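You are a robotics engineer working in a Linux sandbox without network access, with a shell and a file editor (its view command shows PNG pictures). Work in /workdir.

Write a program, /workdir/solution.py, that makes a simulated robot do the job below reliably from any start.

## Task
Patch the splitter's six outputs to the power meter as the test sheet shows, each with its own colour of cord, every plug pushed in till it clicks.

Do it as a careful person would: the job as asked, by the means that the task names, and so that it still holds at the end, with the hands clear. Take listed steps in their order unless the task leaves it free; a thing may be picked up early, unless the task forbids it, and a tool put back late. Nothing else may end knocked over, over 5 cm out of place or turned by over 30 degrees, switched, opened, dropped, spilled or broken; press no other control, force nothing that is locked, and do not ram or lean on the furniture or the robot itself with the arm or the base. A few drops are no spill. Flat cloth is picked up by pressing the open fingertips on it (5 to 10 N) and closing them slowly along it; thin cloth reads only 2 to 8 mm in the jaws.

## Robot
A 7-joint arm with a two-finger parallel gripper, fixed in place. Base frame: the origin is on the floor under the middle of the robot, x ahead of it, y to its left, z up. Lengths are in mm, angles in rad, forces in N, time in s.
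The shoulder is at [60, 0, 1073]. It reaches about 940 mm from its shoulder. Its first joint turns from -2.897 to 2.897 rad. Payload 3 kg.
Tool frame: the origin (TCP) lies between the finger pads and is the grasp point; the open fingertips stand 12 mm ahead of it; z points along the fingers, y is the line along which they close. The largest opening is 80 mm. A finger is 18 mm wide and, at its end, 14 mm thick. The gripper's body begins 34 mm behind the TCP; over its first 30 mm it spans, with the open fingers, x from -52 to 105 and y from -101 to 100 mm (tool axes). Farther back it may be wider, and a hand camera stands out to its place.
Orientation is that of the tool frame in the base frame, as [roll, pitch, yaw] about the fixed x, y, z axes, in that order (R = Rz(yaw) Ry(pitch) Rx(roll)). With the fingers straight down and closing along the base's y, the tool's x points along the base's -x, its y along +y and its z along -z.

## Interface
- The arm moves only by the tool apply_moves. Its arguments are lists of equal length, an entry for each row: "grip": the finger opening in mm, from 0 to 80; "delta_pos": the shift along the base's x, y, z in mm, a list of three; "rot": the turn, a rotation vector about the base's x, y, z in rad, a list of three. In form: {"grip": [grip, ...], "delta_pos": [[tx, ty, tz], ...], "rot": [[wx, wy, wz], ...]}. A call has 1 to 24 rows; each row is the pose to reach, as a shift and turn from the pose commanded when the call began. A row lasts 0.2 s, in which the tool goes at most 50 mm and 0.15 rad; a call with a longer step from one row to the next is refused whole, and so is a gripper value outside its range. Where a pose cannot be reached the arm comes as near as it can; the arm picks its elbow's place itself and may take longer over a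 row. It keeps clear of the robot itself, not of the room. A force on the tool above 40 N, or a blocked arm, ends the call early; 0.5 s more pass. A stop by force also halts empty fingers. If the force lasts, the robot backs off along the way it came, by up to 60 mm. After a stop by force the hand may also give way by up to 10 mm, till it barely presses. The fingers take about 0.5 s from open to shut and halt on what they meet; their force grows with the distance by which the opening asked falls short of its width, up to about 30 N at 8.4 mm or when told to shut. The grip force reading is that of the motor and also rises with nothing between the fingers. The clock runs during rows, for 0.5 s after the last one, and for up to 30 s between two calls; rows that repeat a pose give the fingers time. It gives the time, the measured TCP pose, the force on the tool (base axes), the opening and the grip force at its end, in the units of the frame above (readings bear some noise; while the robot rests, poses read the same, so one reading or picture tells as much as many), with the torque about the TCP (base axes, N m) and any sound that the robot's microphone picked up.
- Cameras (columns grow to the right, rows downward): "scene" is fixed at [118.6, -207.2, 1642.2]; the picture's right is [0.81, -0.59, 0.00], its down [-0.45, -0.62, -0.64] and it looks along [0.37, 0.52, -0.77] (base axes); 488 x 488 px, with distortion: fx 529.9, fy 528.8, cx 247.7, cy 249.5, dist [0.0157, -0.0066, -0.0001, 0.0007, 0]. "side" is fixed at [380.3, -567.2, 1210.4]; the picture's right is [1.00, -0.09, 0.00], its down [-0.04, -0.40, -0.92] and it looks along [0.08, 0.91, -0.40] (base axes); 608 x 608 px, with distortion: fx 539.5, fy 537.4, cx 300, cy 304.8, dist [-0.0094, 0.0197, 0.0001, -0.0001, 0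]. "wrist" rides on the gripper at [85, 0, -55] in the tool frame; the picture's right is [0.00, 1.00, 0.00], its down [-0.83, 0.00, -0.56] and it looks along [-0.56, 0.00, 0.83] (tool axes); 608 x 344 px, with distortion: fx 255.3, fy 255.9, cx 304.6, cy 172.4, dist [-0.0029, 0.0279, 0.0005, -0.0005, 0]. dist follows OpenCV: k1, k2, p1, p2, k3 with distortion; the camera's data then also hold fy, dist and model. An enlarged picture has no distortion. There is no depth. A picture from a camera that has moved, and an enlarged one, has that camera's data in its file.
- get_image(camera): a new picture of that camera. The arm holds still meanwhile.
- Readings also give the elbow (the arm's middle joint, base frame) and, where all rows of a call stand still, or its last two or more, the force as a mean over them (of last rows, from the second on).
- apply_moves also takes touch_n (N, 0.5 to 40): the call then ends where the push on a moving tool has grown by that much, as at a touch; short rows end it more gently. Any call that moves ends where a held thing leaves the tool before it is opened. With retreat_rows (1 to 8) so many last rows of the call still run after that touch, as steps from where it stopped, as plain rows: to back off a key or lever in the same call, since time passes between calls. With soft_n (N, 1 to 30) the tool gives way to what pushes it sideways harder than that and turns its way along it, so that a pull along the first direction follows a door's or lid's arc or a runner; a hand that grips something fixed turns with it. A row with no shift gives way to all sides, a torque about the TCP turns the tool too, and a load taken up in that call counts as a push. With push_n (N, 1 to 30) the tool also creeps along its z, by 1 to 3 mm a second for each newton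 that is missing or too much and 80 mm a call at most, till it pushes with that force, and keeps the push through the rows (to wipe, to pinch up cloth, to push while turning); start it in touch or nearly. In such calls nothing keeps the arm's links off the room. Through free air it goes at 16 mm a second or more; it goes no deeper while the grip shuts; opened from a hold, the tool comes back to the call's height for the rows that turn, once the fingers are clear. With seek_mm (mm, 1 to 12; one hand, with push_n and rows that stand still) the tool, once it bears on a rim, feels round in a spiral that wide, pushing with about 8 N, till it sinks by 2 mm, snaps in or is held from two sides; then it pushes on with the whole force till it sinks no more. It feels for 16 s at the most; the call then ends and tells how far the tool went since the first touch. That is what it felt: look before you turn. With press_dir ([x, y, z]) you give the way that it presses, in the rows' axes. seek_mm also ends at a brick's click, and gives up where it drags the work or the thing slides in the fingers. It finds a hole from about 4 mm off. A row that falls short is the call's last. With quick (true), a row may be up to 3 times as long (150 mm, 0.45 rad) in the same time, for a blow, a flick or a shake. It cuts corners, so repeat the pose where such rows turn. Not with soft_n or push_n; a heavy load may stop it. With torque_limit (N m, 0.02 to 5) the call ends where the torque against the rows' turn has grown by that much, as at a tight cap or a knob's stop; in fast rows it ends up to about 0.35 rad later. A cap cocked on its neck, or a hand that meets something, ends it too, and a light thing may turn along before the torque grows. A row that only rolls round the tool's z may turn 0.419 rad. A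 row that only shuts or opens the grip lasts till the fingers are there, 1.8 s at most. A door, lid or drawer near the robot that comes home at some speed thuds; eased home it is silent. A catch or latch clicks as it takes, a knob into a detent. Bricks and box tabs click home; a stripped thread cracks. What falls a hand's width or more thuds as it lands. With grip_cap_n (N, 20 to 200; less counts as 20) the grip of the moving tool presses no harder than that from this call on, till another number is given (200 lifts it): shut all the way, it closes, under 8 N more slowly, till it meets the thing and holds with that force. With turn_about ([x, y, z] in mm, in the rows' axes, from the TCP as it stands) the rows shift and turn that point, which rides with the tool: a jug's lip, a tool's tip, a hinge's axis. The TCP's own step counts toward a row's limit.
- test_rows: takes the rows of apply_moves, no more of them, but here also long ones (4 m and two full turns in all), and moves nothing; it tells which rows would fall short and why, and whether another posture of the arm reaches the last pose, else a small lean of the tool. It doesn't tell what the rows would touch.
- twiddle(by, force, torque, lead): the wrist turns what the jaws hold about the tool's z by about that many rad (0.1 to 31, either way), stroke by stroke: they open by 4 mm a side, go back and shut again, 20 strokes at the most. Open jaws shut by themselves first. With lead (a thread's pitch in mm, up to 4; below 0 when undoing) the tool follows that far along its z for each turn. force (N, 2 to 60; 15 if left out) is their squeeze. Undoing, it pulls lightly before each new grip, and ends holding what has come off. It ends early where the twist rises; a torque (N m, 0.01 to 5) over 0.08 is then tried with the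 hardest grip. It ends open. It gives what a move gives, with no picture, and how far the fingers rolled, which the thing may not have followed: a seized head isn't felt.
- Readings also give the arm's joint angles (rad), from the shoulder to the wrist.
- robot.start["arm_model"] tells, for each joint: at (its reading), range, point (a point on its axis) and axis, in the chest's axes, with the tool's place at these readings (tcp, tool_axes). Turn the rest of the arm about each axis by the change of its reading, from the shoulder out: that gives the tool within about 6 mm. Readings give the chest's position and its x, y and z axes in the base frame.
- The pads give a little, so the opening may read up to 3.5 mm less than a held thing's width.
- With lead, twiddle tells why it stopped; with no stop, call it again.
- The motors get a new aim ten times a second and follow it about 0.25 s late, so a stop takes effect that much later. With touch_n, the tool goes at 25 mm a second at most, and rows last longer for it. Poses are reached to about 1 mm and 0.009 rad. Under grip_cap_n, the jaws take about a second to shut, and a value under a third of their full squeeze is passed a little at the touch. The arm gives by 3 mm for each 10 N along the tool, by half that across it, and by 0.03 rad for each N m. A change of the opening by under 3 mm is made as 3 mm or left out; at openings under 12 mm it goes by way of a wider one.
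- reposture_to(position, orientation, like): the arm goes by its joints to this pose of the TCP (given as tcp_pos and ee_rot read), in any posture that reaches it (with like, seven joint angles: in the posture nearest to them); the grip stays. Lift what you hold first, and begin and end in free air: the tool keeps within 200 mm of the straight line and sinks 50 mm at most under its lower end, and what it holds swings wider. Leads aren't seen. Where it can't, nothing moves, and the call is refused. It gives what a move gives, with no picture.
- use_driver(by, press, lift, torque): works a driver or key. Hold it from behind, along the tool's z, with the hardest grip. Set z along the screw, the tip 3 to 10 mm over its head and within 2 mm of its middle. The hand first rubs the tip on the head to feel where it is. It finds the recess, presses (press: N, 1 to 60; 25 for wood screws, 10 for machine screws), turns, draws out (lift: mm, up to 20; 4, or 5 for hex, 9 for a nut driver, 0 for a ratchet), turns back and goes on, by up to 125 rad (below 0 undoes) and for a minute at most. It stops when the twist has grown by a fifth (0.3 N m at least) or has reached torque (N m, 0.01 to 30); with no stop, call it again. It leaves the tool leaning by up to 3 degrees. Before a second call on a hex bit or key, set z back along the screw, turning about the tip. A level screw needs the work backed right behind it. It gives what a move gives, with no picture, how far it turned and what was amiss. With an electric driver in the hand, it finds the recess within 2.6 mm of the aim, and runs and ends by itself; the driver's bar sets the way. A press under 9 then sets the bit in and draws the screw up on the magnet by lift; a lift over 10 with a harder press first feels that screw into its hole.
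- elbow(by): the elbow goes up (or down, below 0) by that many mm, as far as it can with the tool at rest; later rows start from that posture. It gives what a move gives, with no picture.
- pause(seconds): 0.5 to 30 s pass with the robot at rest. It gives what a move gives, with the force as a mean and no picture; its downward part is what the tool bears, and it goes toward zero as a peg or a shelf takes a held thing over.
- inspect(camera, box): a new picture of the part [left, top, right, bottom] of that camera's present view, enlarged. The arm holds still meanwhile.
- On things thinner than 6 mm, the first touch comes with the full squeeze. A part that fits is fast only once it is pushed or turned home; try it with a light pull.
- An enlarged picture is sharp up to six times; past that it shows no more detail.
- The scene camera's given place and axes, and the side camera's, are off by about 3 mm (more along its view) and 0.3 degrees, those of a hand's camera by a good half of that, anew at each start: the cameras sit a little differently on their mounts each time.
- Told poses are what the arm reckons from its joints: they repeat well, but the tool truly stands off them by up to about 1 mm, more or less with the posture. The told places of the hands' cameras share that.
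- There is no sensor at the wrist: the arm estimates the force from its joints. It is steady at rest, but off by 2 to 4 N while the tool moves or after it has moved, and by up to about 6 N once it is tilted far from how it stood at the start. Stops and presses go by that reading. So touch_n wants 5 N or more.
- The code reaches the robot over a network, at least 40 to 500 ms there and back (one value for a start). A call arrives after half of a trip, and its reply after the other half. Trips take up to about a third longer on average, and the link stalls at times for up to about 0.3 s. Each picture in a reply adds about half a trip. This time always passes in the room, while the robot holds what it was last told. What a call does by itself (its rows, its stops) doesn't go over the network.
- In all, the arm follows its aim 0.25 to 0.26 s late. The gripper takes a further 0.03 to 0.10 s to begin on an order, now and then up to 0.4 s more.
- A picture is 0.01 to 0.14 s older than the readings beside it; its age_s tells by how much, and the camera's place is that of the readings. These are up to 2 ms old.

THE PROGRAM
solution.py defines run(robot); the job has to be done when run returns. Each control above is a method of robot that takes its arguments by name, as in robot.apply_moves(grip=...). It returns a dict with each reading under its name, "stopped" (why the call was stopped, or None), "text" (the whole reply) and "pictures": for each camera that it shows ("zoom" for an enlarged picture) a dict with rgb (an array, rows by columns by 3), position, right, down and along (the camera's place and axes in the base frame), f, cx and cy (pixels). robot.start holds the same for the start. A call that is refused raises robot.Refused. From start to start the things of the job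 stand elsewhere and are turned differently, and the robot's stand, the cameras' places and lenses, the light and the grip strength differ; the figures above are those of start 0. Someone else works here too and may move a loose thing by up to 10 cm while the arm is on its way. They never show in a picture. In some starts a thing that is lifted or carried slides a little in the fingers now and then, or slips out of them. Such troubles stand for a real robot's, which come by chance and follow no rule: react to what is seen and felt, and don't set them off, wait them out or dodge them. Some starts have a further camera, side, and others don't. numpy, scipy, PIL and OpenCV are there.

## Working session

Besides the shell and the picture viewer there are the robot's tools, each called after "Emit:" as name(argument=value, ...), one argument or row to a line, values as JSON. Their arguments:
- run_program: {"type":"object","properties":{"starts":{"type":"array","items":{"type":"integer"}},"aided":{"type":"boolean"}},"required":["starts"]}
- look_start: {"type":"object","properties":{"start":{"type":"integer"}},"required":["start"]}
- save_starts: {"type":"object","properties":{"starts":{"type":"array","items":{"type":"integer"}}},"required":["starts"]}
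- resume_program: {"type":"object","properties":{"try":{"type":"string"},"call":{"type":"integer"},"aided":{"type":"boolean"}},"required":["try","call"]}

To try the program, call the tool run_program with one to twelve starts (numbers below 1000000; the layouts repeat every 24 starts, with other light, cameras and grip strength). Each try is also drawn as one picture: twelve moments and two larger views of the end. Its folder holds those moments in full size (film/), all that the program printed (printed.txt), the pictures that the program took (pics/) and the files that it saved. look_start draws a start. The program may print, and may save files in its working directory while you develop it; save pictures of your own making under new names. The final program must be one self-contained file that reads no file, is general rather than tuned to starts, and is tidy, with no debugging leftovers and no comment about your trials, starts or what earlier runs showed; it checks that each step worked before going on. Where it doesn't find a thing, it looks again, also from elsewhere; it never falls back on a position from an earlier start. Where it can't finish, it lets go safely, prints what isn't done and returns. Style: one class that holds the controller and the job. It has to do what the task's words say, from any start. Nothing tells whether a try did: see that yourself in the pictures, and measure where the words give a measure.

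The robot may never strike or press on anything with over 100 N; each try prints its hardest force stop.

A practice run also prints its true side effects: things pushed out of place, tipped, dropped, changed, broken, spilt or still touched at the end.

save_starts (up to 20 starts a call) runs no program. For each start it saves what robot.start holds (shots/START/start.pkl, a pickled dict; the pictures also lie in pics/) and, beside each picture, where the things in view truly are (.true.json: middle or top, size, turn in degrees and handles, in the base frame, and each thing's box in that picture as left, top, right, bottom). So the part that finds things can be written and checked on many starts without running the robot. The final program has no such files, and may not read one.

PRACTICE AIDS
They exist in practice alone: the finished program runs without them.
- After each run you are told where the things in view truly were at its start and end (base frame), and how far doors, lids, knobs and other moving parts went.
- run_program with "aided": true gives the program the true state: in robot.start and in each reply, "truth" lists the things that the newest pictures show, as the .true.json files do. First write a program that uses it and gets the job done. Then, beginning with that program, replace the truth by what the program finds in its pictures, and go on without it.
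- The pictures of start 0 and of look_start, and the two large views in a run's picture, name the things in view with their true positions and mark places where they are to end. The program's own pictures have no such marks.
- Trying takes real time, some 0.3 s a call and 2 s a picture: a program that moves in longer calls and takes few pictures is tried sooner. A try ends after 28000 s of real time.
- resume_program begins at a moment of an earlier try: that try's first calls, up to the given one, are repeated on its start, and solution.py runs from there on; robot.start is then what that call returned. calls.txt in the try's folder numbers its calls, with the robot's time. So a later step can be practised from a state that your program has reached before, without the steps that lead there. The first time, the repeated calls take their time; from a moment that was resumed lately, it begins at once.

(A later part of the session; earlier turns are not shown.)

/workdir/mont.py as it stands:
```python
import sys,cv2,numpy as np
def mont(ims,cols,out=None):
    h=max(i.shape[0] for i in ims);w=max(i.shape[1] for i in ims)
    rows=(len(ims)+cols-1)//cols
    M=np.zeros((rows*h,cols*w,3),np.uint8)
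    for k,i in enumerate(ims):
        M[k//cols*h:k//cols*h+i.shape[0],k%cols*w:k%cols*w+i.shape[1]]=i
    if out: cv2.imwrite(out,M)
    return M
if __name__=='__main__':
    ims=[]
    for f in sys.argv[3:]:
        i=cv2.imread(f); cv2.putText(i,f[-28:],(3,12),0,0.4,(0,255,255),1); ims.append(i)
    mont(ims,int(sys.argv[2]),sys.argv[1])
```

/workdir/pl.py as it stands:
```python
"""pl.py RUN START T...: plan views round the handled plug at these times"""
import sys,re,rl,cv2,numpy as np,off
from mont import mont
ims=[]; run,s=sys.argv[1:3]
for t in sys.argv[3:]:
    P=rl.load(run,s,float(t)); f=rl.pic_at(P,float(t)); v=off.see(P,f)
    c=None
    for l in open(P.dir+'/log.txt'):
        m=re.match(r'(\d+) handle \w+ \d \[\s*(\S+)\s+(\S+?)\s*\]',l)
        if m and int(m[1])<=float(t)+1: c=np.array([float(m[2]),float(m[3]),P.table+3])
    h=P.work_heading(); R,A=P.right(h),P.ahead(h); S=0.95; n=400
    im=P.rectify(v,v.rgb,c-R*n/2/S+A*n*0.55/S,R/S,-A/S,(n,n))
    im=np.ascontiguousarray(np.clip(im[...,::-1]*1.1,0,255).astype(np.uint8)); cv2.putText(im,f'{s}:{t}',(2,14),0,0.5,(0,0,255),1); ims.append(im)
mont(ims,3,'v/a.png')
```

```bash
cd /workdir; sed -n 900,1380p main.py
```

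```text
            order = np.argsort(-score)
            cells = np.round(np.c_[point[order, :2] / 1.5, heading[order] * 6])
            best = order[np.sort(np.unique(cells, axis=0, return_index=True)[1])[:250]]
            paths = np.concatenate([paths[parent[best]], point[best, None]], 1)
            headings, scores = np.c_[headings[parent[best]], heading[best]], score[best]
        seen = self.read_chart(chart, chart.seen, paths[0]) > 0.5
        found = seen & (self.read_chart(chart, tint, paths[0]) > 0.12)
        count = np.cumsum(2 * found - seen.astype(int))[::-1].argmax()
        smooth = np.convolve(np.pad(headings[0], (1, 2), mode='edge'), np.ones(4) / 4, 'valid')
        return [SimpleNamespace(distance=5.0 * (index + 1), point=paths[0, index], heading=smooth[index],
                                found=found[index]) for index in range(len(found) - count)]

    def examine(self, expected):
        """Look closely at a plug; returns it with its surroundings, or None if it is not there."""
        heading = self.work_heading()
        side = np.sign((expected.centre - self.work_point(0, 0)) @ self.right(heading))
        for back, turn in ((0, 0.0), (70, side * 0.5)):
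            chart = self.look(expected.centre - self.ahead(heading) * back, 250, heading + turn, 280)
            alike = [plug for plug in self.loose if plug.colour == expected.colour and plug.chart is chart
                     and np.linalg.norm(plug.centre - expected.centre) < 120]
            if alike:
                break
        else:
            alike = [plug for plug in self.loose if plug is expected and plug.chart and plug.likeness > 0.9]
        if not alike:
            print('not there', expected.colour, expected.centre.round(), round(float(expected.likeness), 2))  # DBG
            self.misses.append(expected.centre)
            self.forget(expected)
            return None
        plug = min(alike, key=lambda plug: np.linalg.norm(plug.centre - expected.centre))
        plug.cord = self.trace(plug.chart, plug)
        plug.others = self.foreign(plug.chart, plug)
        plug.key = plug.colour, self.destination(plug)
        return plug

    def sight_far_cord(self, plug):
        """Note the pieces of a plug's cord that show farther along the boxes' fronts."""
        across = (plug.centre - self.work_point(0, 0)) @ self.right(self.work_heading())
        plug.chart = self.look(self.work_point(90, across - np.copysign(330, across)), 280, self.work_heading(), 280)
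        own = cv2.GaussianBlur(plug.chart.tints[plug.colour], (0, 0), 0.8) > 0.3
        points = plug.chart.origin + np.argwhere(own[None])[::15, ::-1]
        plug.cord = [SimpleNamespace(point=point, distance=np.linalg.norm(point - plug.centre), found=True)
                     for point in points]
        plug.others = np.float32(plug.chart.wires & (cv2.dilate(np.uint8(own), np.ones((5, 5))) == 0))

    def forget(self, plug):
        self.loose = [other for other in self.loose if other is not plug]

    def expect_at(self, plug, point):
        """Note where a plug that was moved should lie now."""
        plug.centre, plug.likeness = self.at_height(point, self.PLUG_AXIS), 0.0

    def foreign(self, chart, plug):
        """The chart's cords and plugs, less this plug and its cord."""
        own = np.zeros(chart.wires.shape, np.uint8)
        line = np.array([plug.centre] + [piece.point for piece in plug.cord])
        cv2.polylines(own, [np.round(line - chart.origin)[:, :2].astype(np.int32)], False, 1, 7)
        body = self.patch(plug.centre, plug.heading, (-18, 22), (0, 7)).reshape(-1, 3)
        cv2.fillConvexPoly(own, cv2.convexHull(np.round(body - chart.origin)[:, :2].astype(np.int32)), 1)
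        return (chart.wires & (own == 0)).astype(np.float32)

    def destination(self, plug):
        """The index of the box that a plug is to go into."""
        ends = self.open_ends(plug.colour)
        mates = [other.centre for other in self.loose if other.colour == plug.colour and other is not plug]
        offset = plug.centre - (mates[0] if mates else self.work_point(0, 0))
        return ends[0] if len(ends) == 1 else int(offset @ (self.boxes[1].centre - self.boxes[0].centre) > 0)

    # ------------------------------------------------------------------ bringing a plug within reach

    def clutter(self, plug, centre, heading, along, across):
        """Area of other cords within a patch on each side of a line."""
        values = self.read_chart(plug.chart, plug.others, self.patch(centre, heading, along, across))
        return values[:len(values) // 2].sum(), values[len(values) // 2:].sum()

    def blockers(self, plug, centre, heading, opening=OPENING):
        """The other plugs that the fingers would come down on."""
        blockers = []
        for other in self.loose:
            offset = other.centre + np.outer(np.arange(-15, 26, 5), self.ahead(other.heading)) - centre
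            along, across = offset @ self.ahead(heading), abs(offset @ self.right(heading))
            if other is not plug and np.any((along > -12) & (along < 16) & (across < opening / 2 + 19)):
                blockers.append(other)
        return blockers

    def accessible(self, point, heading, lean=LEAN, margin=5.0):
        pos = self.at_height(point, self.tip_drop(lean))
        return self.in_reach(pos, heading, lean) and self.clearance(pos, heading, lean) > margin

    def is_walled_in(self, plug):
        return self.clearance(self.at_height(plug.centre, self.tip_drop(self.LEAN)), plug.heading, self.LEAN) <= 5

    def is_crossed(self, plug, front=26):
        """Whether another cord runs over or under the plug, up to that far ahead of its centre."""
        return min(self.clutter(plug, plug.centre, plug.heading, (-12, front), (8, 12))) > 5

    def stain(self, plug, colour, along, across):
        """Area of a colour within a patch on each side of a plug's axis."""
        values = self.read_chart(plug.chart, plug.chart.tints[colour], self.patch(plug.centre, plug.heading, along, across))
        return [(side > 0.35).sum() for side in np.split(values, 2)]

    def is_covered(self, plug, colour):
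        """Whether a cord of that colour runs over the plug."""
        return min(self.stain(plug, colour, (-24, 18), (0, 1)) + self.stain(plug, colour, (-30, 24), (7, 10))) > 2

    def is_crowded(self, plug):
        """Whether fingertips that slide along the table would catch another cord along with the plug."""
        return (sum(self.clutter(plug, plug.centre, plug.heading, (-10, 8), (8, 25))) > 6 or any(
            sum(self.stain(plug, colour, (-16, 26), (5, 8))) > 15 for colour in self.sheet if colour != plug.colour))

    def may_go(self, plug, point, distance):
        """Whether the cord's place that far from the plug may be brought to a point."""
        spans = [np.linalg.norm(point - self.socket_for(colour, end))
                 for colour, end in self.plugged if colour == plug.colour]
        return distance + max(spans, default=0) < self.CORD_SPAN and self.table_margin(point) > 35

    def list_picks(self, plug):
        """The step that takes a plug straight to its socket, if the hand can get at it."""
        if not self.accessible(plug.centre, plug.heading):
            return []
        cost = 45 * self.is_crossed(plug, 10) + 60 * len(self.blockers(plug, plug.centre, plug.heading))
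        return [SimpleNamespace(kind='pick', act=self.plug_in, cost=cost + 150 * (plug.key in self.rolled),
                                distance=0.0, heading=plug.heading, lean=self.LEAN)]

    def body_hold(self, plug, flip, lean, cost, skew=0.0):
        """A way to take a plug by its body, or None if the hand can't get there."""
        point, heading = plug.centre + self.ahead(plug.heading) * 3, plug.heading + flip + skew
        opening = self.OPENING + 22 * abs(np.tan(skew))
        if not self.accessible(point, heading, lean, 4):
            return None
        cost += 60 * (abs(skew) + self.is_crossed(plug, 10) + len(self.blockers(plug, point, heading, opening)))
        return SimpleNamespace(kind='body', act=self.relay, cost=cost, distance=-3.0, point=point, along=plug.heading,
                               heading=heading, flip=flip, lean=lean, opening=opening)

    def list_body_holds(self, plug):
        """The ways to take a plug by its body for laying it elsewhere; askew only if there is no straight one."""
        ways = (0, self.LEAN, 40), (0, self.STEEP, 50), (np.pi, self.LEAN, 70), (np.pi, self.STEEP, 70)
        for skew in np.radians((0, 25, 38, 48)):
            holds = [self.body_hold(plug, *way, turn) for way in ways for turn in {skew, -skew}]
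            if any(holds):
                return [hold for hold in holds if hold]
        return []

    def cord_hold(self, plug, piece, skew, flip, lean):
        """A way to pinch a piece of a plug's cord, or None if the hand can't get there."""
        heading, opening = piece.heading + skew + flip, 16 + 9 * abs(np.tan(skew))
        point = piece.point + self.ahead(heading) * 2 * np.sin(lean)
        if not piece.found or not self.accessible(point, heading, lean, 4):
            return None
        wires = sum(self.clutter(plug, point, heading, (-8, 5), (3, opening / 2 + 15)))
        cost = (105 + piece.distance / 3 + 35 * skew ** 2 + min(6 * wires, 90) + 30 * bool(flip)
                + 100 * len(self.blockers(plug, point, heading, opening)) + 10 * (lean != self.LEAN))
        return SimpleNamespace(kind='cord', act=self.relay, cost=cost, distance=piece.distance, point=point,
                               along=piece.heading, heading=heading, flip=flip, lean=lean, opening=opening)

    def list_cord_holds(self, plug):
        """The ways to take a plug by its cord for laying it elsewhere."""
        holds = [self.cord_hold(plug, piece, skew, flip, lean) for piece in plug.cord[7:16] + plug.cord[16::2]
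                 for skew in np.radians((0, 20, -20, 40, -40, 60, -60))
                 for flip in (0, np.pi) for lean in (self.LEAN, self.STEEP)]
        return [hold for hold in holds if hold]

    def list_rolls(self, plug):
        """The ways to take a plug that lies on its side for turning it over."""
        holds = self.list_body_holds(plug) if plug.key in self.rolled else []
        for hold in holds:
            hold.kind, hold.act, hold.cost = 'roll', self.turn_over, hold.cost - 300
        return holds

    def list_rakes(self, plug):
        """The places where the shut fingertips can be set down between a box and a plug's cord."""
        line = [SimpleNamespace(distance=-7.0, point=plug.centre + self.ahead(plug.heading) * 7)]
        line += [piece for piece in plug.cord if piece.found]
        points = np.array([piece.point for piece in line])
        widths = np.interp([piece.distance for piece in line], (0, 25), (4.5, 1.5))
        rakes = []
        for piece in line:
            heading = self.nearest_box(piece.point).heading
            beside = abs((points - piece.point) @ self.right(heading)) < 17
            edge = np.max(((points - piece.point) @ self.ahead(heading) + widths)[beside])
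            for gap, lean, cost in ((8, self.RAKE_LEAN, 15), (8, self.LEAN, 20), (5, self.LEAN, 30), (2.5, self.LEAN, 60)):
                point = piece.point + self.ahead(heading) * (edge + gap + 2.6)
                if edge < 25 and self.box_gap(point[None])[0] < 130 and self.accessible(point, heading, lean, 3):
                    cost += min(3 * sum(self.clutter(plug, point, heading, (-4, 8), (0, 14))), 50)
                    rakes.append(SimpleNamespace(
                        kind='rake', act=self.rake, cost=cost + 0.4 * abs(piece.distance - 55), distance=piece.distance,
                        point=point, end=self.end_of_rake(plug, point, heading, piece.distance), heading=heading,
                        lean=lean))
                    break
        return rakes

    def end_of_rake(self, plug, point, heading, distance):
        stroke = np.clip(140 - self.box_gap(point[None])[0] + max(distance - 55, 0), 45, 220)
        while stroke > 30 and not self.may_go(plug, point - self.ahead(heading) * stroke, min(distance, 100)):
            stroke -= 10
        return point - self.ahead(heading) * stroke

    def list_sweeps(self, plug):
        """The strokes of the shut fingertips along a plug's side that push another plug out of the way."""
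        sweeps = []
        for other in self.blockers(plug, plug.centre, plug.heading):
            nose = other.centre + self.ahead(other.heading) * self.PLUG_HALF_LENGTH - plug.centre
            way = -self.ahead(plug.heading) * np.copysign(1, np.cos(other.heading - plug.heading))
            out = self.right(plug.heading) * np.copysign(1, (nose - 17 * self.ahead(other.heading)) @ self.right(plug.heading))
            point, end = plug.centre + out * 20.5 + way * (nose @ way - 20), plug.centre + out * 25 + way * 32
            sweeps += [SimpleNamespace(kind='sweep', act=lambda _, step, other=other: self.rake(other, step),
                                       cost=25 + 10 * flip, distance=0.0, point=point, end=end,
                                       heading=plug.heading + flip, lean=self.STEEP) for flip in (0, np.pi)
                       if all(self.accessible(place, plug.heading + flip, self.STEEP, 4) for place in (point, end))]
        return sweeps

    def list_drags(self, plug):
        """The step that draws a plug from a box with the shut fingertips pressed on it."""
        heading = self.nearest_box(plug.centre).heading
        point = plug.centre + self.ahead(plug.heading) * 7 + self.ahead(heading) * 3.5
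        pos = self.at_height(point, self.tip_drop(self.DRAG_LEAN) + 2 * self.PLUG_AXIS)
        if not (self.in_reach(pos, heading, self.DRAG_LEAN) and self.clearance(pos, heading, self.DRAG_LEAN) > 2):
            return []
        return [SimpleNamespace(kind='drag', act=self.drag, cost=75, distance=0.0, point=pos, heading=heading,
                                lean=self.DRAG_LEAN)]

    def choose_spot(self, plug, hold):
        """Where to bring the hand so that a plug held close lies clear and within reach."""
        chart = plug.chart
        room = cv2.distanceTransform((chart.seen & (plug.others == 0)).astype(np.uint8), cv2.DIST_L2, 3)
        shifts = np.stack(np.meshgrid(np.arange(-200, 201, 10), np.arange(-200, 201, 10), 0), -1).reshape(-1, 3)
        shifts = shifts[self.box_gap(plug.centre + shifts) > 100]
        length = np.linalg.norm(shifts, axis=1)
        spots = []
        for heading in self.work_heading() + np.radians(np.arange(-90, 91, 15)):
            outline = np.array([self.ahead(heading) * along + self.right(heading) * across
                                for along in (-14, -3, 8, 20, 30) for across in (-20, -10, 0, 10, 20)])
            free = self.read_chart(chart, room, (plug.centre + shifts)[:, None] + outline).min(1)
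            costs = (length / 4 + np.maximum(shifts @ self.ahead(hold.along), 0) / 2 + 60 * (length < 35)
                     + 25 * abs(self.wrap(heading - hold.along)) + 12 * np.maximum(12 - free, 0) + 100 * (free < 3))
            spots += [(cost, plug.centre + shift, heading) for cost, shift in zip(costs, shifts)]
        for _, centre, heading in sorted(spots, key=lambda spot: spot[0])[:6000]:
            hand = centre - self.ahead(heading) * hold.distance
            if (self.table_margin(centre) > 60 and 345 < self.radius(centre) < 790
                    and self.may_go(plug, hand, hold.distance) and self.accessible(centre, heading, margin=25)
                    and self.accessible(hand, heading + hold.flip, hold.lean, 10)):
                return hand, heading + hold.flip
        return None

    def choose_tow(self, plug, hold):
        """Where to bring the hand so that a cord held far from its plug draws it out to the open table."""
        hands = np.array([self.work_point(back, across) for back in range(120, 301, 30) for across in range(-330, 331, 30)])
        offsets = plug.centre - hands
        lengths = np.linalg.norm(offsets, axis=1)
        centres = hands + offsets * np.minimum(hold.distance / lengths, 1)[:, None]
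        costs = (0.3 * np.linalg.norm(hands - hold.point, axis=1) - np.minimum(self.box_gap(centres), 140)
                 - np.minimum(lengths - hold.distance, 90))
        for hand in hands[np.argsort(costs)]:
            if (np.linalg.norm(hand - hold.point) > 40 and self.radius(hand) > 320
                    and self.may_go(plug, hand, hold.distance) and self.accessible(hand, hold.heading, hold.lean, 10)):
                return hand, hold.heading
        return None

    def take_hold(self, plug, hold):
        """Come down on a plug or its cord and shut the fingers, unless something is in their way."""
        by_body = hold.kind != 'cord'
        height = self.lower(hold.point, hold.heading, hold.lean, self.OVER_CORDS if by_body else 0)
        print('  height', round(height, 1))  # DBG
        if height > (7 if by_body else 3.5):
            self.setbacks[plug.key] += 2
            self.rise()
            return False
        self.set_grip(0.0)
        print('  width', self.reply['grip_width'])  # DBG
        return True

    def lift_off(self, heading, distance):
        """Raise what the fingers hold, first drawing it that far back from under what lies on it."""
        back = self.pos - self.ahead(heading) * distance + UP * 6
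        if distance and self.clearance(back, self.heading, self.lean) > 3 and not self.creep(back):
            return False
        lifted = self.at_height(self.pos, self.SKIM_HEIGHT)
        back = lifted - self.ahead(heading) * 15
        return self.creep(back if self.clearance(back, self.heading, self.lean) > 5 else lifted)

    def relay(self, plug, hold):
        """Take a plug or its cord and lay it elsewhere; tells whether the arm could try."""
        towing = hold.distance > 80
        spot = (self.choose_tow if towing else self.choose_spot)(plug, hold)
        if spot is None:
            return False
        hand, heading = spot
        floor = self.tip_drop(hold.lean)
        self.grip = hold.opening
        print('  relay d', hold.distance, 'cost', round(hold.cost), 'at', hold.point[:2].round(), round(np.degrees(hold.heading)), 'skew', round(np.degrees(self.wrap(hold.heading - hold.along))), 'lean', round(np.degrees(hold.lean)), 'to', hand[:2].round(), round(np.degrees(heading)), hold.kind)  # DBG
        if not self.come_over(self.at_height(hold.point, floor), hold.heading, hold.lean,
                              [(self.at_height(hand, floor + 5), heading, hold.lean)]):
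            return False
        if self.take_hold(plug, hold):
            if self.lift_off(hold.along, 45 * self.is_crossed(plug)):
                self.convey(self.at_height(hand, self.SKIM_HEIGHT), heading)
            trail = (plug.centre - self.pos) if towing else self.ahead(self.heading - hold.flip)
            self.expect_at(plug, self.pos + trail * hold.distance / np.linalg.norm(trail))
            self.put_down()
        return True

    def choose_stretch(self, plug, hold):
        """Where to bring the hand so that a plug's cord runs straight from its seated end over the open table."""
        colour, end = plug.key
        anchor = self.socket_for(colour, 1 - end) - self.ahead(self.boxes[1 - end].heading) * 42
        for angle in np.radians((108, 104, 112, 100, 117, 96, 123, 130)) * (1 if end else -1):
            heading = self.work_heading() - angle
            hands = [anchor + self.ahead(heading) * (self.TAUT_SPAN - slack) for slack in (60, 0)]
            if all(self.table_margin(hand) > 50 and self.accessible(hand, heading + hold.flip, hold.lean, 10)
                   and self.accessible(hand, heading, margin=15) for hand in hands):
                return hands[0], heading + hold.flip
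        return None

    def stretch(self, line):
        """Draw the held plug on along that heading till its cord is taut, then slacken it a little."""
        start = self.pos
        if self.creep(start + self.ahead(line) * 38):
            self.move(start + self.ahead(line) * 68, step=1.0, touch_n=5)
        print('  taut', round(np.linalg.norm(self.pos - start) - 60, 1), str(self.reply['stopped'])[:12], self.force)  # DBG
        self.move(self.pos - self.ahead(line) * 15)

    def roll_height(self, roll):
        """How high the TCP has to be for the hand to clear the table at that roll."""
        return max(12 - self.attitude(0.0, self.lean, roll).apply(self.hull)[:, 2].min(), self.SKIM_HEIGHT)

    def tip_out(self, outward):
        """Roll the hand far over, away from the robot or toward it, and let the held plug slide out of it."""
        side = np.copysign(1, self.right(self.heading) @ (self.pos - self.SHOULDER)) * (1 if outward else -1)
        for roll in (side * self.TURN_ROLL, -side * self.TURN_ROLL):
            pos = self.at_height(self.pos, self.roll_height(roll))
            print('  tip?', round(np.degrees(roll)), round(self.clearance(pos, self.heading, self.lean, roll)))  # DBG
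            if (self.clearance(pos, self.heading, self.lean, roll) > 8
                    and self.can_follow([(pos, self.heading, self.lean)], roll)):
                self.move(pos)
                self.move(pos, roll=roll, touch_n=14)
                print('  tip', round(np.degrees(self.roll)), round(self.pos[2] - self.table), str(self.reply['stopped'])[:12], self.reply['grip_width'])  # DBG
                self.set_grip(45.0)
                self.move(self.pos - self.rot.apply(UP) * 30 + UP * 10, roll=self.roll)
                self.move(self.pos + UP * 30)
                return True
        return False

    def turn_over(self, plug, hold):
        """Turn a plug off its side; tells whether the arm could try.

        Bends in its cord would turn it back, so the cord is first drawn straight if its other end is seated.
        """
        anchored = len(self.open_ends(plug.colour)) == 1
        spot = (self.choose_stretch if anchored else self.choose_spot)(plug, hold)
        if spot is None:
            return False
        hand, heading = self.at_height(spot[0], self.SKIM_HEIGHT), spot[1]
        self.grip = hold.opening
        print('  turn cost', round(hold.cost), 'at', hold.point[:2].round(), round(np.degrees(hold.heading)), 'flip', bool(hold.flip), 'lean', round(np.degrees(hold.lean)), 'to', hand[:2].round(), round(np.degrees(heading)), anchored)  # DBG
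        if not self.come_over(self.at_height(hold.point, self.tip_drop(hold.lean)), hold.heading, hold.lean,
                              [(hand, heading, hold.lean)]):
            return False
        if self.take_hold(plug, hold):
            arrived = self.lift_off(hold.along, 45 * self.is_crossed(plug)) and self.convey(hand, heading)
            if arrived and anchored:
                self.stretch(heading - hold.flip)
            self.expect_at(plug, self.pos)
            if arrived and self.tip_out(self.tries[(*plug.key, 'roll')] % 2 == 0):
                self.rolled.discard(plug.key)
                self.tries[(*plug.key, 'pick')] = 0
            else:
                self.put_down()
        return True

    def convey(self, goal, heading):
        """Bring what the fingers hold to a pose, by a way that keeps the hand clear."""
        start, start_heading, lean = self.pos, self.heading, self.lean
        turn = self.turn_between(start, start_heading, goal, heading)
        away = -self.ahead(self.work_heading())
        least = min(self.clearance(start, start_heading, lean) - 1, 6)

        def is_clear(via, part):
            legs = ((start, via, 0, part), (via, goal, part, 1))
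            return all(self.clearance(begin + share * (end - begin),
                                      start_heading + turn * (first + share * (last - first)), lean) > least
                       for begin, end, first, last in legs for share in np.linspace(0.1, 1, 10))

        middle = (start + goal) / 2 + UP * 10
        detours = [(middle, 0.5), (start + away * 50 + UP * 20, 0.0), (middle + away * 40 + UP * 25, 0.5),
                   (start + away * 90 + UP * 40, 0.3), (middle + away * 80 + UP * 50, 0.5)]
        via, part = next((detour for detour in detours if is_clear(*detour)),
                         (self.at_height(start, self.TRAVEL_HEIGHT), 0.0))
        return self.creep(via, start_heading + turn * part, lean) and self.creep(goal, heading, lean)

    def put_down(self):
        """Lower what the fingers hold to the table, let go and rise."""
        floor = self.at_height(self.pos, self.tip_drop(self.lean) + 5)
        if self.clearance(floor, self.heading, self.lean) > 2:
            self.move(floor, step=6, touch_n=7)
        self.set_grip(self.OPENING)
        self.rise()

    def rake(self, plug, step):
        """Set the shut fingertips down by a plug or its cord and push it along; tells whether the arm could try."""
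        start, end = (self.at_height(point, self.tip_drop(step.lean)) for point in (step.point, step.end))
        way = (end - start) / np.linalg.norm(end - start)
        print('  ' + step.kind, 'd', step.distance, 'cost', round(step.cost), 'at', start[:2].round(), 'stroke', round(np.linalg.norm(end - start)))  # DBG
        self.grip = 0.0
        if not self.come_over(start, step.heading, step.lean, [(end, step.heading, step.lean)]):
            return False
        height = self.lower(start, step.heading, step.lean)
        print('  height', round(height, 1))  # DBG
        if height < 9:
            if height > 1.8:
                self.rows(np.outer(np.arange(9), way * 2.5) - UP)
            self.creep(end + UP * 0.9)
            self.move(self.pos - way * 4 + UP * 12)
            self.expect_at(plug, plug.centre + (end - start) / 2)
        self.rise()
        return True

    def drag(self, plug, step):
        """Press on a plug and draw it away from the boxes; tells whether the arm could try."""
        back = -self.ahead(step.heading)
        self.grip = 0.0
        if not self.come_over(step.point, step.heading, self.DRAG_LEAN):
            return False
        height = self.lower(step.point, step.heading, self.DRAG_LEAN)
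        print('  drag height', round(height, 1))  # DBG
        if height < 14 and self.may_go(plug, step.point + back * 64, 0):
            self.rows(np.outer(np.arange(1, 17), back * 4), push_n=5, press_dir=(-UP).tolist())
            self.expect_at(plug, plug.centre + back * 30)
        self.rise()
        return True

    # ------------------------------------------------------------------ plugging in

    def holding(self):
        return 6.2 < self.reply['grip_width'] < 9.4

    def staging(self, box, index):
        return self.at_height(self.socket(box, index) - self.ahead(box.heading) * 70, self.CARRY_HEIGHT)

    def grasp(self, plug, high, roll=0.0):
        """Shut the fingers on a plug's body, unless they come down on something; returns their opening."""
        height = self.lower(plug.centre - self.ahead(plug.heading) * (0 if high or roll else 3), plug.heading,
                            self.LEAN, self.OVER_CORDS if high else 0, roll)
        width = self.set_grip(0.0) if height < self.OVER_CORDS + 1.6 else self.grip
        print('  pick', 'high' if high else 'deep', round(height, 1), width, 'table', round(self.table, 1), roll or '')  # DBG
        return width

    def pick(self, plug):
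        """Take a plug by its body, with the hand rolled if it stands on an edge; returns how it is held, or None."""
        floor = self.at_height(plug.centre, self.tip_drop(self.LEAN))
        width = self.grasp(plug, self.is_crowded(plug) or self.is_crossed(plug))
        on_edge = 9.4 <= width < 11.5
        for roll in (self.GRASP_ROLL, -self.GRASP_ROLL) if on_edge else ():
            if not self.is_upright(width) and self.clearance(floor, plug.heading, self.LEAN, roll) > 5:
                self.set_grip(self.NARROW)
                width = self.grasp(plug, False, roll)
        if self.is_upright(width):
            self.rolled.discard(plug.key)
            return SimpleNamespace(
                nose=self.PLUG_HALF_LENGTH - (self.pos - plug.centre) @ self.ahead(plug.heading), width=width,
                level=self.pos[2] + self.SOCKET_HEIGHT - self.PLUG_AXIS + 0.2 - 5 * abs(self.roll))
        if self.holding() or on_edge and self.tries[(*plug.key, 'pick')] > 1:
            self.note_rolled(plug)
        elif width < 6:
            self.misses.append(plug.centre)
        else:
            self.setbacks[plug.key] += 2
        self.set_grip(self.OPENING)
        self.rise()
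        return None

    def is_upright(self, width):
        """Whether the jaws' reading is that of a plug's width, and not of its lesser height or its diagonal."""
        return np.median(self.widths) - 0.47 < width < 9.4

    def note_rolled(self, plug):
        """Have a plug turned over before other cords bury it, and the other end of its cord seated for that."""
        self.rolled.add(plug.key)
        self.lead[plug.colour, 0] = self.lead[plug.colour, 1] = 900

    def carry(self, plug, box, index):
        """Bring the held plug in front of its socket."""
```

```bash
cd /workdir; sed -n 1380,1842p main.py
```

```text
        """Bring the held plug in front of its socket."""
        return (self.lift_off(self.heading, 30 * self.is_crossed(plug)) and self.holding()
                and self.convey(self.staging(box, index), box.heading) and self.holding())

    def sight_plug(self, view, held):
        """How far the held plug's axis lies to the right of the TCP and below it."""
        right = self.right(self.heading)
        corner = self.pos + self.ahead(self.heading) * (held.nose - 8) + UP * 2 - right * 8
        front = self.rectify(view, view.rgb, corner, right / 10, -UP / 10, (161, 200))
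        chroma = np.ptp(front[:, 60:100].mean(1), axis=1)
        top = np.argmax(chroma > 0.5 * chroma[:150].max())
        chroma = np.ptp(front[top + 5:top + 20].mean(0), axis=1)
        columns = np.nonzero(chroma >= 0.5 * chroma.max())[0]
        return (columns[0] + columns[-1]) / 20 - 8, top / 10 - 2 + self.PLUG_AXIS

    def aim(self, box, index, held, trust):
        """Where the hand has to be for the held plug's nose to meet its socket; None if the box is not there.

        The picture may correct the height that the grasp on the table gave by up to trust.
        """
        view = self.picture()
        fit = self.refit(view, box)
        aside, drop = self.sight_plug(view, held)
        print('  refit', (fit.centre - box.centre).round(1), np.degrees(fit.heading - box.heading).round(1), round(fit.score, 1), 'aside', round(aside, 1), 'z', round(fit.centre[2] + drop + 0.9, 1), 'level', round(held.level, 1))  # DBG
        if fit.score < 4 or np.linalg.norm(fit.centre - box.centre) > 20:
            return None
        box.centre, box.heading = fit.centre, fit.heading
        mouth = self.socket(box, index) - self.ahead(box.heading) * held.nose
        level = held.level + np.clip(mouth[2] + drop + 0.9 - held.level, -trust, trust) * 0.7
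        return np.append((mouth - self.right(box.heading) * np.clip(aside, -1, 1))[:2], level)

    def press(self, rest, end):
        """Push on in small steps till the latch clicks, the plug sticks or the hand is past the end."""
        forward = self.ahead(self.heading)
        for _ in range(10):
            if self.clicks or not self.holding():
                break
            self.rows(np.outer([1, 2, 2], forward))
            depth, force = (self.pos - end) @ forward, (rest - self.force) @ forward
            print('     press', round(depth, 1), round(force, 1))  # DBG
            if force > (8 if depth < self.AT_MOUTH else 12.5) or depth > 1:
                break

    def wiggle(self, rest, rounds):
        """Push on while rocking the plug a little; a straight push may slide the box before the latch takes."""
        forward, right = self.ahead(self.heading), self.right(self.heading)
        phases = np.arange(1, 13)[:, None] * np.pi / 3
        for _ in range(rounds):
            if self.clicks or not self.holding() or (rest - self.force) @ forward > 23:
                break
            self.rows(np.minimum(phases / 4, 2) * forward + np.sin(phases) * right + np.sin(phases / 2) * UP,
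                      0.025 * np.sin(phases / 2) * right, turn_about=(forward * 22 - UP * 10).tolist())
            print('     wiggle', self.clicks, round((rest - self.force) @ forward, 1))  # DBG

    def ease_off(self, rest):
        forward = self.ahead(self.heading)
        self.rows([forward * ((self.force - rest) @ forward) / self.STIFFNESS] * 2)

    def push_home(self, end, seek):
        """Push the held plug on till it clicks; with seek, feel round for the way where it is blocked."""
        forward, rest = self.ahead(self.heading), self.force
        self.rows(np.outer([2, 4, 6, 7, 7], forward))
        self.press(rest, end)
        if seek and not self.clicks and (self.pos - end) @ forward < self.AT_MOUTH:
            self.ease_off(rest)
            self.rows(np.zeros((3, 3)), push_n=10, seek_mm=4, press_dir=forward.tolist())
            print('     seek', round((self.pos - end) @ forward, 1))  # DBG
        depth = (self.pos - end) @ forward
        if depth > self.AT_MOUTH:
            self.wiggle(rest, 4 if depth > self.AT_MOUTH + 0.8 else 2)
        print('  insert', self.clicks, 'lateral', round((self.pos - end) @ self.right(self.heading), 1), 'z', round(self.pos[2] - end[2], 1))  # DBG
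        self.ease_off(rest)

    def comes_out(self):
        """Draw the held plug gently back from its socket; tells whether the socket lets it go."""
        return self.move(self.pos - self.ahead(self.heading) * 12, step=1.2, touch_n=7) or not self.reply['stopped']

    def insert(self, box, index, held):
        """Push the held plug into its socket, with a fresh aim if it is blocked; tells whether it sticks there."""
        for trust, seek in ((1, False), (4, False), (4, True)):
            mouth = self.aim(box, index, held, trust)
            if mouth is None:
                break
            forward = self.ahead(box.heading)
            self.move(mouth - forward * 14, box.heading, self.LEAN, step=12)
            if not self.settle(mouth - forward * 5, box.heading, self.LEAN, 0.5) or not self.holding():
                break
            self.push_home(mouth + forward * self.SOCKET_DEPTH, seek)
            if self.clicks or not self.comes_out():
                return True
            if not (self.holding() and self.creep(self.staging(box, index), box.heading)):
                break
        return False

    def withdraw(self):
        """Let go of a seated plug and rise clear of it."""
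        self.set_grip(self.OPENING)
        self.move(self.pos + UP * 18 - self.ahead(self.heading) * 8, step=10)
        self.move(self.at_height(self.pos - self.ahead(self.heading) * 40, self.TRAVEL_HEIGHT))

    def give_back(self, box):
        """Take a plug that did not go in away from its box."""
        back = -self.ahead(box.heading)
        self.move(self.pos + back * 20, step=4, touch_n=12)
        self.creep(self.at_height(self.pos + back * 30, 80))
        self.creep(self.at_height(self.pos + back * (130 - self.box_gap(self.pos[None])[0]), 60))

    def plug_in(self, plug, _):
        """Take a plug to its socket and seat it; tells whether the arm could try."""
        colour, end = plug.key
        box, index = self.boxes[end], self.sheet[colour][end]
        seat = self.socket(box, index) - self.ahead(box.heading) * 15 + UP * 11
        self.grip = self.OPENING
        if not self.come_over(self.at_height(plug.centre, self.tip_drop(self.LEAN)), plug.heading, self.LEAN,
                              [(pos, box.heading, self.LEAN) for pos in (self.staging(box, index), seat)]):
            return False
        held = self.pick(plug)
        if held is None:
            return True
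        arrived, self.clicks = self.carry(plug, box, index), 0
        if arrived and self.insert(box, index, held):
            self.withdraw()
            self.forget(plug)
            if self.clicks:
                self.plugged.add(plug.key)
                self.widths.append(held.width)
                print(f'{self.name(colour, end)} clicked in')
            else:
                self.check_sockets([end])
            return True
        print('  failed, arrived', arrived, self.reply['stopped'], self.reply['grip_width'], self.force)  # DBG
        if self.box_gap(self.pos[None])[0] < 100 and self.reply['grip_width'] > 2:
            self.give_back(box)
        self.expect_at(plug, self.pos)
        self.put_down()
        if arrived:
            self.tries[colour, end, 'refused'] += 1
            if self.tries[colour, end, 'refused'] % 3 == 0 and self.has_room(colour, end):
                self.note_rolled(plug)
            self.check_sockets([end])
        return True

    # ------------------------------------------------------------------ seated plugs

    def grip_seated(self, colour, end):
        """Take hold of a plug that sticks in its socket."""
        heading = self.boxes[end].heading
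        pos = self.socket_for(colour, end) - self.ahead(heading) * 24 + UP * 10
        near = pos - self.ahead(heading) * 8 + UP * 20
        self.grip = self.OPENING
        if self.come_over(near, heading, self.LEAN) and self.creep(near, heading) and self.creep(pos, heading):
            self.settle(pos, heading, self.LEAN)
            self.set_grip(0.0)
        print('  grip seated', colour, end, self.reply['grip_width'])  # DBG
        if not self.holding():
            self.withdraw()
        return self.grip == 0

    def reseat(self, key):
        """Press home a plug that sticks in its socket, or take it away if it is loose there."""
        if not self.grip_seated(*key):
            return
        rest, self.clicks, silent = self.force, 0, key in self.unlatched
        self.press(rest, self.pos + self.ahead(self.heading) * 4)
        self.wiggle(rest, 3 if silent else 1)
        self.ease_off(rest)
        if self.clicks:
            self.pops -= not silent
            self.unlatched.discard(key)
            print(f'{self.name(*key)} was pressed home')
        elif silent and self.comes_out():
            self.strike_off(key)
            self.give_back(self.boxes[key[1]])
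            self.put_down()
            return
        self.withdraw()

    def strike_off(self, key):
        self.plugged.discard(key)
        self.unlatched.discard(key)

    def is_filled(self, view, colour, end):
        points = self.patch(self.socket_for(colour, end) + UP * 2, self.boxes[end].heading, (-25, -14), (0, 1))
        print('  seated', colour, end, round(self.tints(self.colours_at(view, points) / 180)[colour].mean(), 2))  # DBG
        return self.tints(self.colours_at(view, points) / 180)[colour].mean() > 0.15

    def bare_nose(self, view, colour, end):
        """How much of a plug's white nose shows in front of its socket, from an enlarged picture."""
        socket = self.socket_for(colour, end)
        points = self.patch(socket + UP * self.PLUG_AXIS, self.boxes[end].heading, (-14, 0), (0, 1))
        chroma = np.ptp(self.colours_at(self.close_up(view, socket, 100), points).mean(0), axis=1)
        return np.clip(1 - chroma / np.median(chroma[:6]), 0, 1)[6:].sum()

    def check_sockets(self, ends=(0, 1)):
        """Compare the sockets with the record: strike off the empty ones and press home what came unlatched."""
        doubtful = []
        for end in ends:
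            view = self.remeasure(self.boxes[end])
            for colour in self.sheet:
                key = colour, end
                if not self.is_filled(view, *key):
                    self.pops = max(self.pops - (key in self.plugged), 0)
                    self.strike_off(key)
                elif key in self.unlatched or key not in self.plugged:
                    self.plugged.add(key)
                    self.unlatched.add(key)
                    self.tries[colour, end, 'reseat'] += 1
                    doubtful += [(np.inf, key)] * (self.tries[colour, end, 'reseat'] < 5)
                elif self.pops:
                    doubtful.append((self.bare_nose(view, *key), key))
        print('check', self.pops, [(round(float(nose), 1), *key) for nose, key in doubtful])  # DBG
        for _, key in sorted(doubtful, reverse=True):
            if self.pops or key in self.unlatched:
                self.reseat(key)
        if len(ends) == 2:
            self.pops = 0

    # ------------------------------------------------------------------ cords caught behind a box's foot

    def outer_side(self, end):
        """1 if a box's right wall faces away from its neighbour, -1 if its left does."""
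        return np.sign((self.boxes[end].centre - self.boxes[1 - end].centre) @ self.right(self.boxes[end].heading))

    def cords_at_wall(self, view, corner, forward, outward, side):
        """The cords that come out from under a side wall, which begins at that corner, behind the front foot."""
        depths, snags = np.arange(-20.0, 120.0), []
        strip = corner + depths[:, None, None] * forward + np.arange(6, 16)[:, None] * outward
        rgb = cv2.GaussianBlur(self.colours_at(view, strip), (0, 0), 0.8)
        seen = self.sample(self.open_view(view), self.project(view, strip))
        for colour, tint in self.tints(rgb / np.maximum(median_filter(rgb, (21, 1, 1)), 30)).items():
            profile = np.convolve(np.sort(cv2.dilate(tint * seen, np.ones((7, 1), np.uint8)))[:, 3], np.ones(7) / 7, 'same')
            depth = depths[profile.argmax()]
            if profile.max() > 0.08: print('  wall', side, colour, depth, round(profile.max(), 2))  # DBG
            if profile.max() > 0.33 and depth > self.FOOT_DEPTHS[0]:
                snags.append(SimpleNamespace(colour=colour, side=side, point=corner + forward * max(depth, 36)))
        return snags

    def find_snags(self, end):
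        """The cords that pass under a side wall of a box behind its front foot."""
        box, snags = self.boxes[end], []
        forward, right = self.ahead(box.heading), self.right(box.heading)
        for side in (-1, 1):
            wall = self.at_height(box.centre + right * side * self.BOX_WIDTH / 2, self.PLUG_AXIS)
            eye = wall + right * side * (50 if side == self.outer_side(end) else 10) - forward * 60 + UP * 250
            while self.radius(eye) > 680 and (wall - eye) @ forward < 300:
                eye -= forward * 10
            lean = np.arctan2((wall - eye) @ forward + 50, 250) - self.CAMERA_PITCH + np.radians(6)
            self.grip = 80.0
            self.travel(eye - self.attitude(box.heading, lean).apply(self.CAMERA), box.heading, lean)
            snags += self.cords_at_wall(self.close_up(self.picture(), wall + forward * 50, 150), wall, forward, right * side, side)
        return snags

    def list_handles(self, end):
        """The colours whose plug, seated in a box, would serve to lift it off its snags, the best first."""
        box = self.boxes[end]
        best = 1.5 * self.PITCH * np.mean([snag.side for snag in self.snags[end]])
        colours = [colour for colour in self.sheet if (colour, end) in self.plugged or (
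            all(snag.colour != colour for snag in self.snags[end]) and self.has_room(colour, end))]
        return sorted(colours, key=lambda colour: abs(self.on_box(box, self.socket_for(colour, end))[1] - best))

    def next_shift(self, end, pose):
        """How far a lifted box has yet to go back, and the side that is to swing (0 for none) to spare its middle."""
        shift, side = self.displacement(end, pose), self.outer_side(end)
        outer, inner = (max((self.on_box(pose, snag.point)[0] for snag in self.snags[end] if snag.side == wall),
                            default=-np.inf) for wall in (side, -side))
        depth, used = max(outer, inner), np.linalg.norm(shift)
        straight = np.linalg.norm(shift + self.ahead(pose.heading) * max(depth - 5, 0)) < self.NUDGE_LIMIT + 2
        return (max(min(depth + 6, self.REST_LIMIT - used), min(depth, self.LIFT_LIMIT - used), 0),
                0 if straight or outer < inner + 5 else side)

    def shift_box(self, colour, end, rise, plan):
        """Raise a box's front by a seated plug and move it in small steps.

        For each pose of the box, the plan tells how far it has yet to go back and which side is to swing.
        """
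        box = self.boxes[end]
        if not self.grip_seated(colour, end):
            return
        level, across = self.pos[2], self.on_box(box, self.socket_for(colour, end))[1]
        self.move(self.pos + (self.ahead(box.heading) * 0.24 + UP) * rise, step=2)
        pose = SimpleNamespace(centre=box.centre + (self.ahead(box.heading) / 4 + UP) * (rise - 5), heading=box.heading)
        for _ in range(24):
            pose = self.fit_row(self.picture(), pose.centre, pose.heading)
            way, side = plan(pose)
            print('  lift', pose.centre.round(1), np.degrees(pose.heading).round(1), round(pose.score, 1), 'need', round(max([self.on_box(pose, snag.point)[0] for snag in self.snags[end]], default=0), 1), 'spare', round(way, 1), side, self.pos.round(1), self.force)  # DBG
            if abs(way) < 1.5 or pose.score < 4 or self.pops or not self.holding():
                break
            arm = np.array([self.FOOT_ACROSS + side * across, side * (self.FOOT_DEPTHS[1] + 24)])
            turn = np.clip(way, -6, 8) / np.linalg.norm(arm)
            step = turn * (self.ahead(pose.heading) * arm[0] + self.right(pose.heading) * arm[1])
            self.move(np.append((self.pos + step)[:2], level + rise), pose.heading + side * turn, step=2)
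            pose.centre = pose.centre + step * 0.7
        self.move(np.append((self.pos - self.ahead(self.heading) * 0.3 * rise)[:2], level), step=2)
        self.withdraw()
        box.centre, box.heading = self.at_height(pose.centre, self.SOCKET_HEIGHT), pose.heading
        self.check_sockets([end])

    def swing_forward(self, end, side, lack):
        """Swing one side of a box forward by a seated plug till its pose lacks nothing by that measure."""
        box = self.boxes[end]
        colours = [colour for colour in self.sheet if (colour, end) in self.plugged and self.has_room(colour, end)]
        if colours and self.tries[None, end, 'swing'] < 3:
            self.tries[None, end, 'swing'] += 1
            colour = min(colours, key=lambda colour: abs(self.on_box(box, self.socket_for(colour, end))[1] - side * 20))
            self.shift_box(colour, end, self.EASE, lambda pose: (-max(lack(pose), 0), side))

    def restore(self, end):
        """Bring a box forward again that the pushing has taken too far from its place."""
        box = self.boxes[end]
        shift = self.displacement(end, box)
        if np.linalg.norm(shift) > self.REST_LIMIT and shift @ self.ahead(box.heading) > 0:
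            self.swing_forward(end, np.copysign(1, shift @ self.right(box.heading)), lambda pose: 2 * (
                np.linalg.norm(self.displacement(end, pose)) - self.NUDGE_LIMIT + 2))

    def free_cords(self):
        """Free the cords that are caught behind a front foot; their plugs are too thick to pass under a box."""
        self.snags = [self.find_snags(end) for end in (0, 1)]
        for end in (0, 1, 0, 1):
            for colour in self.list_handles(end) if self.snags[end] else ():
                print('handle by', colour, end, [(snag.colour, snag.side) for snag in self.snags[end]])  # DBG
                if self.seat({(colour, end)}, 4):
                    self.shift_box(colour, end, self.HOIST, lambda pose: self.next_shift(end, pose))
                    self.snags[end] = self.find_snags(end)
                    break
        self.snags = [[], []]

    # ------------------------------------------------------------------ the job

    def name(self, colour, end):
        return f'the {colour} plug at {("output", "channel")[end]} {("123456", "ABCDEF")[end][self.sheet[colour][end]]}'

    def rank(self, plug):
        """Plugs against a box come first, then those that slack loops of cord would soon cover."""
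        heading, key = self.work_heading(), (plug.colour, self.destination(plug))
        offset = plug.centre - self.work_point(0, 0)
        return (abs(offset @ self.right(heading)) + abs(offset @ self.ahead(heading)) / 2
                - 600 * self.is_walled_in(plug) - self.lead[key] + 700 * (self.setbacks[key] // 8)
                + 1800 * (not self.has_room(*key)) + 1200 * (key in self.rolled and len(self.open_ends(plug.colour)) == 2))

    def gives_way(self, plug):
        """Let other plugs go first whose cords lie on this one and would be carried along with it."""
        others = [other for other in self.loose if other.colour != plug.colour
                  and self.destination(other) == plug.key[1] and self.is_covered(plug, other.colour)]
        if not others or self.is_walled_in(plug) or self.tries[(*plug.key, 'wait')] > 1:
            return False
        print('gives way', round(self.reply['time']), plug.key, [other.colour for other in others])  # DBG
        self.tries[(*plug.key, 'wait')] += 1
        for other in others:
            self.lead[other.colour, plug.key[1]] += np.clip(self.rank(other) - self.rank(plug) + 150, 0, 800)
        return True

    def take_step(self, plug, steps):
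        """Take the most promising of these steps; a kind of step loses favour each time it is taken."""
        for step in steps:
            step.cost += self.tries[(*plug.key, step.kind)] * self.chance.uniform(30, 50) / (1 + (step.cost == 0))
        print(round(self.reply['time']), 'handle', *plug.key, plug.centre[:2].round(1), round(np.degrees(plug.heading)), round(float(plug.likeness), 2), 'tries', self.steps[plug.key], 'direct', bool(self.list_picks(plug)), 'crossed', self.is_crossed(plug), 'cord', len(plug.cord) * 5, {k: round(min(s.cost for s in steps if s.kind == k)) for k in {s.kind for s in steps}})  # DBG
        self.steps[plug.key] += 1
        self.setbacks[plug.key] += 1
        for _ in range(5):
            if not steps:
                break
            best = min(steps, key=lambda step: step.cost)
            if best.act(plug, best):
                self.tries[(*plug.key, best.kind)] += 1
                return
            steps = [step for step in steps if step.kind != best.kind or abs(step.distance - best.distance) > 50
                     or abs(self.wrap(step.heading - best.heading)) > 0.5 or step.lean < best.lean]
        self.steps[plug.key] += 2
        self.setbacks[plug.key] += -self.setbacks[plug.key] % 8

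    def handle(self, plug):
        """Bring a plug one step nearer to its socket."""
        steps = (self.list_picks(plug) + self.list_sweeps(plug) + self.list_body_holds(plug)
                 + self.list_cord_holds(plug) + self.list_rolls(plug))
        if self.is_walled_in(plug):
            steps += self.list_rakes(plug) + self.list_drags(plug)
        if not steps:
            self.sight_far_cord(plug)
            steps = self.list_rakes(plug)
        self.take_step(plug, steps)

    def fish(self, colour, end):
        """Draw out a plug that can't be seen by its cord, which is followed from the seated end."""
        box, heading = self.boxes[1 - end], self.work_heading()
        seated = self.socket_for(colour, 1 - end) - self.ahead(box.heading) * 17
        chart = self.look(self.work_point(170, 0.3 * (seated - self.work_point(0, 0)) @ self.right(heading)), 350, heading, 450)
        scale = (chart.eye[2] - chart.origin[2]) / (chart.eye[2] - seated[2])
        mate = SimpleNamespace(colour=colour, heading=box.heading, centre=chart.eye + (seated - chart.eye) * scale)
        cord = [SimpleNamespace(distance=self.CORD_LENGTH - piece.distance, point=piece.point, found=piece.found,
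                                heading=self.wrap(piece.heading + np.pi))
                for piece in self.trace(chart, mate, 590)[:30:-1]]
        print('fish', colour, end, len(cord), cord and (cord[0].point.round(), cord[0].distance))  # DBG
        if cord and all(plug.colour != colour for plug in self.loose):
            plug = SimpleNamespace(colour=colour, key=(colour, end), centre=cord[0].point, heading=cord[0].heading,
                                   likeness=0.0, chart=chart, cord=cord)
            plug.others = self.foreign(chart, plug)
            self.loose.append(plug)
            self.take_step(plug, self.list_cord_holds(plug) or self.list_rakes(plug))

    def seat(self, wanted, patience):
        """Work till the wanted plugs are seated, with at most so many steps for each; tells whether they are."""
        unseen = 0
        for _ in range(patience * len(wanted)):
            if self.pops:
                self.check_sockets()
            if wanted <= self.plugged or self.reply['time'] > self.robot.start['time'] + self.TIME_LIMIT:
                break
            self.make_room()
            if self.missing() > unseen:
                self.survey()
            unseen = self.missing()
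            sought = sorted(key for key in wanted - self.plugged if self.steps[key] < patience)
            plugs = [plug for plug in self.loose if (plug.colour, self.destination(plug)) in sought]
            if plugs:
                plug = self.examine(min(plugs, key=self.rank))
                if plug is not None and not (len(wanted) > 1 and self.gives_way(plug)):
                    self.handle(plug)
                    self.least_likeness = self.SURE_LIKENESS
            elif sought:
                colour, end = min(sought, key=lambda key: self.steps[key])
                self.steps[colour, end] += 5
                self.least_likeness, unseen = max(self.least_likeness - 0.06, 0.72), 0
                self.check_sockets()
                if self.open_ends(colour) == [end]:
                    self.fish(colour, end)
            else:
                break
            for plug in self.loose:
                plug.chart = None
        return wanted <= self.plugged

    def patch_all(self):
        wanted = {(colour, end) for colour in self.sheet for end in (0, 1)}
        for _ in range(3):
            done = self.seat(wanted, self.PATIENCE)
            self.check_sockets()
            self.restore(0)
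            self.restore(1)
            if not self.unlatched and (not done or wanted <= self.plugged):
                return

    def run(self):
        try:
            self.locate_boxes()
            self.calibrate_mount()
            self.note_places()
            self.read_sheet()
            self.survey()
            self.free_cords()
            self.patch_all()
        except (RuntimeError, self.robot.Refused) as trouble:
            print('stopped:', trouble)
            if self.backdrop and self.grip == 0:
                self.put_down()
        self.rise()
        undone = [self.name(colour, end) for colour in self.sheet for end in self.open_ends(colour)]
        undone += [self.name(*key) + ' (no click was heard)' for key in sorted(self.unlatched)]
        print('all twelve plugs are seated' if self.sheet and not undone else 'not done: ' + (', '.join(undone) or 'all'))
        print('time', round(self.reply['time']))  # DBG


def run(robot):
    Patcher(robot).run()
```

```bash
cd /workdir; python3 pl.py 082 260 708 804 1026 1130 1370 1858; ls runs/082_start260 | head -20; grep -n "survey" runs/082_start260/log.txt | cut -c1-400
```

```text
calls.txt
film
film.png
log.txt
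pics
printed.txt
solution.py
6:survey 28 missing 0 [('brown', 679, 128, -35, 0.97, 156), ('red', 799, 207, -35, 0.97, 137), ('yellow', 171, 750, 123, 0.97, 151), ('orange', 162, 634, 128, 0.94, 148), ('green', 327, 795, 123, 0.92, 59), ('blue', 216, 670, 131, 0.93, 211), ('brown', 190, 468, 146, 0.97, 51), ('red', 326, 566, 138, 0.97, 217), ('yellow', 501, 259, -50, 0.94, 123), ('orange', 529, 175, -45, 0.97, 83), ('blue', 61
82:survey 358 missing 1 [('yellow', 186, 731, 114, 0.97, 166), ('brown', 147, 497, 114, 0.97, 41), ('blue', 224, 609, 104, 0.91, 174), ('red', 760, 210, -19, 0.98, 174), ('brown', 600, 176, -34, 0.96, 134), ('yellow', 500, 261, -44, 0.97, 124), ('orange', 439, 247, -124, 0.79, 72), ('green', 309, 619, 70, 0.75, 197)]
104:survey 507 missing 1 [('yellow', 210, 683, 122, 0.97, 206), ('brown', 223, 449, 147, 0.95, 61), ('red', 713, 168, -19, 0.93, 208), ('brown', 592, 219, -105, 0.92, 159), ('orange', 502, 234, -79, 0.92, 107), ('green', 311, 616, 78, 0.97, 198), ('blue', 262, 595, 126, 0.97, 191)]
387:survey 1931 missing 1 [('blue', 570, 344, -53, 0.68, 212)]
407:survey 2076 missing 2 []
423:survey 2125 missing 2 []
439:survey 2171 missing 2 []
455:survey 2218 missing 2 []
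471:survey 2266 missing 2 []
487:survey 2312 missing 2 []
503:survey 2360 missing 2 []
519:survey 2405 missing 2 []
535:survey 2452 missing 2 []
551:survey 2500 missing 2 []
567:survey 2547 missing 2 []
583:survey 2596 missing 2 []
599:survey 2642 missing 2 []
```

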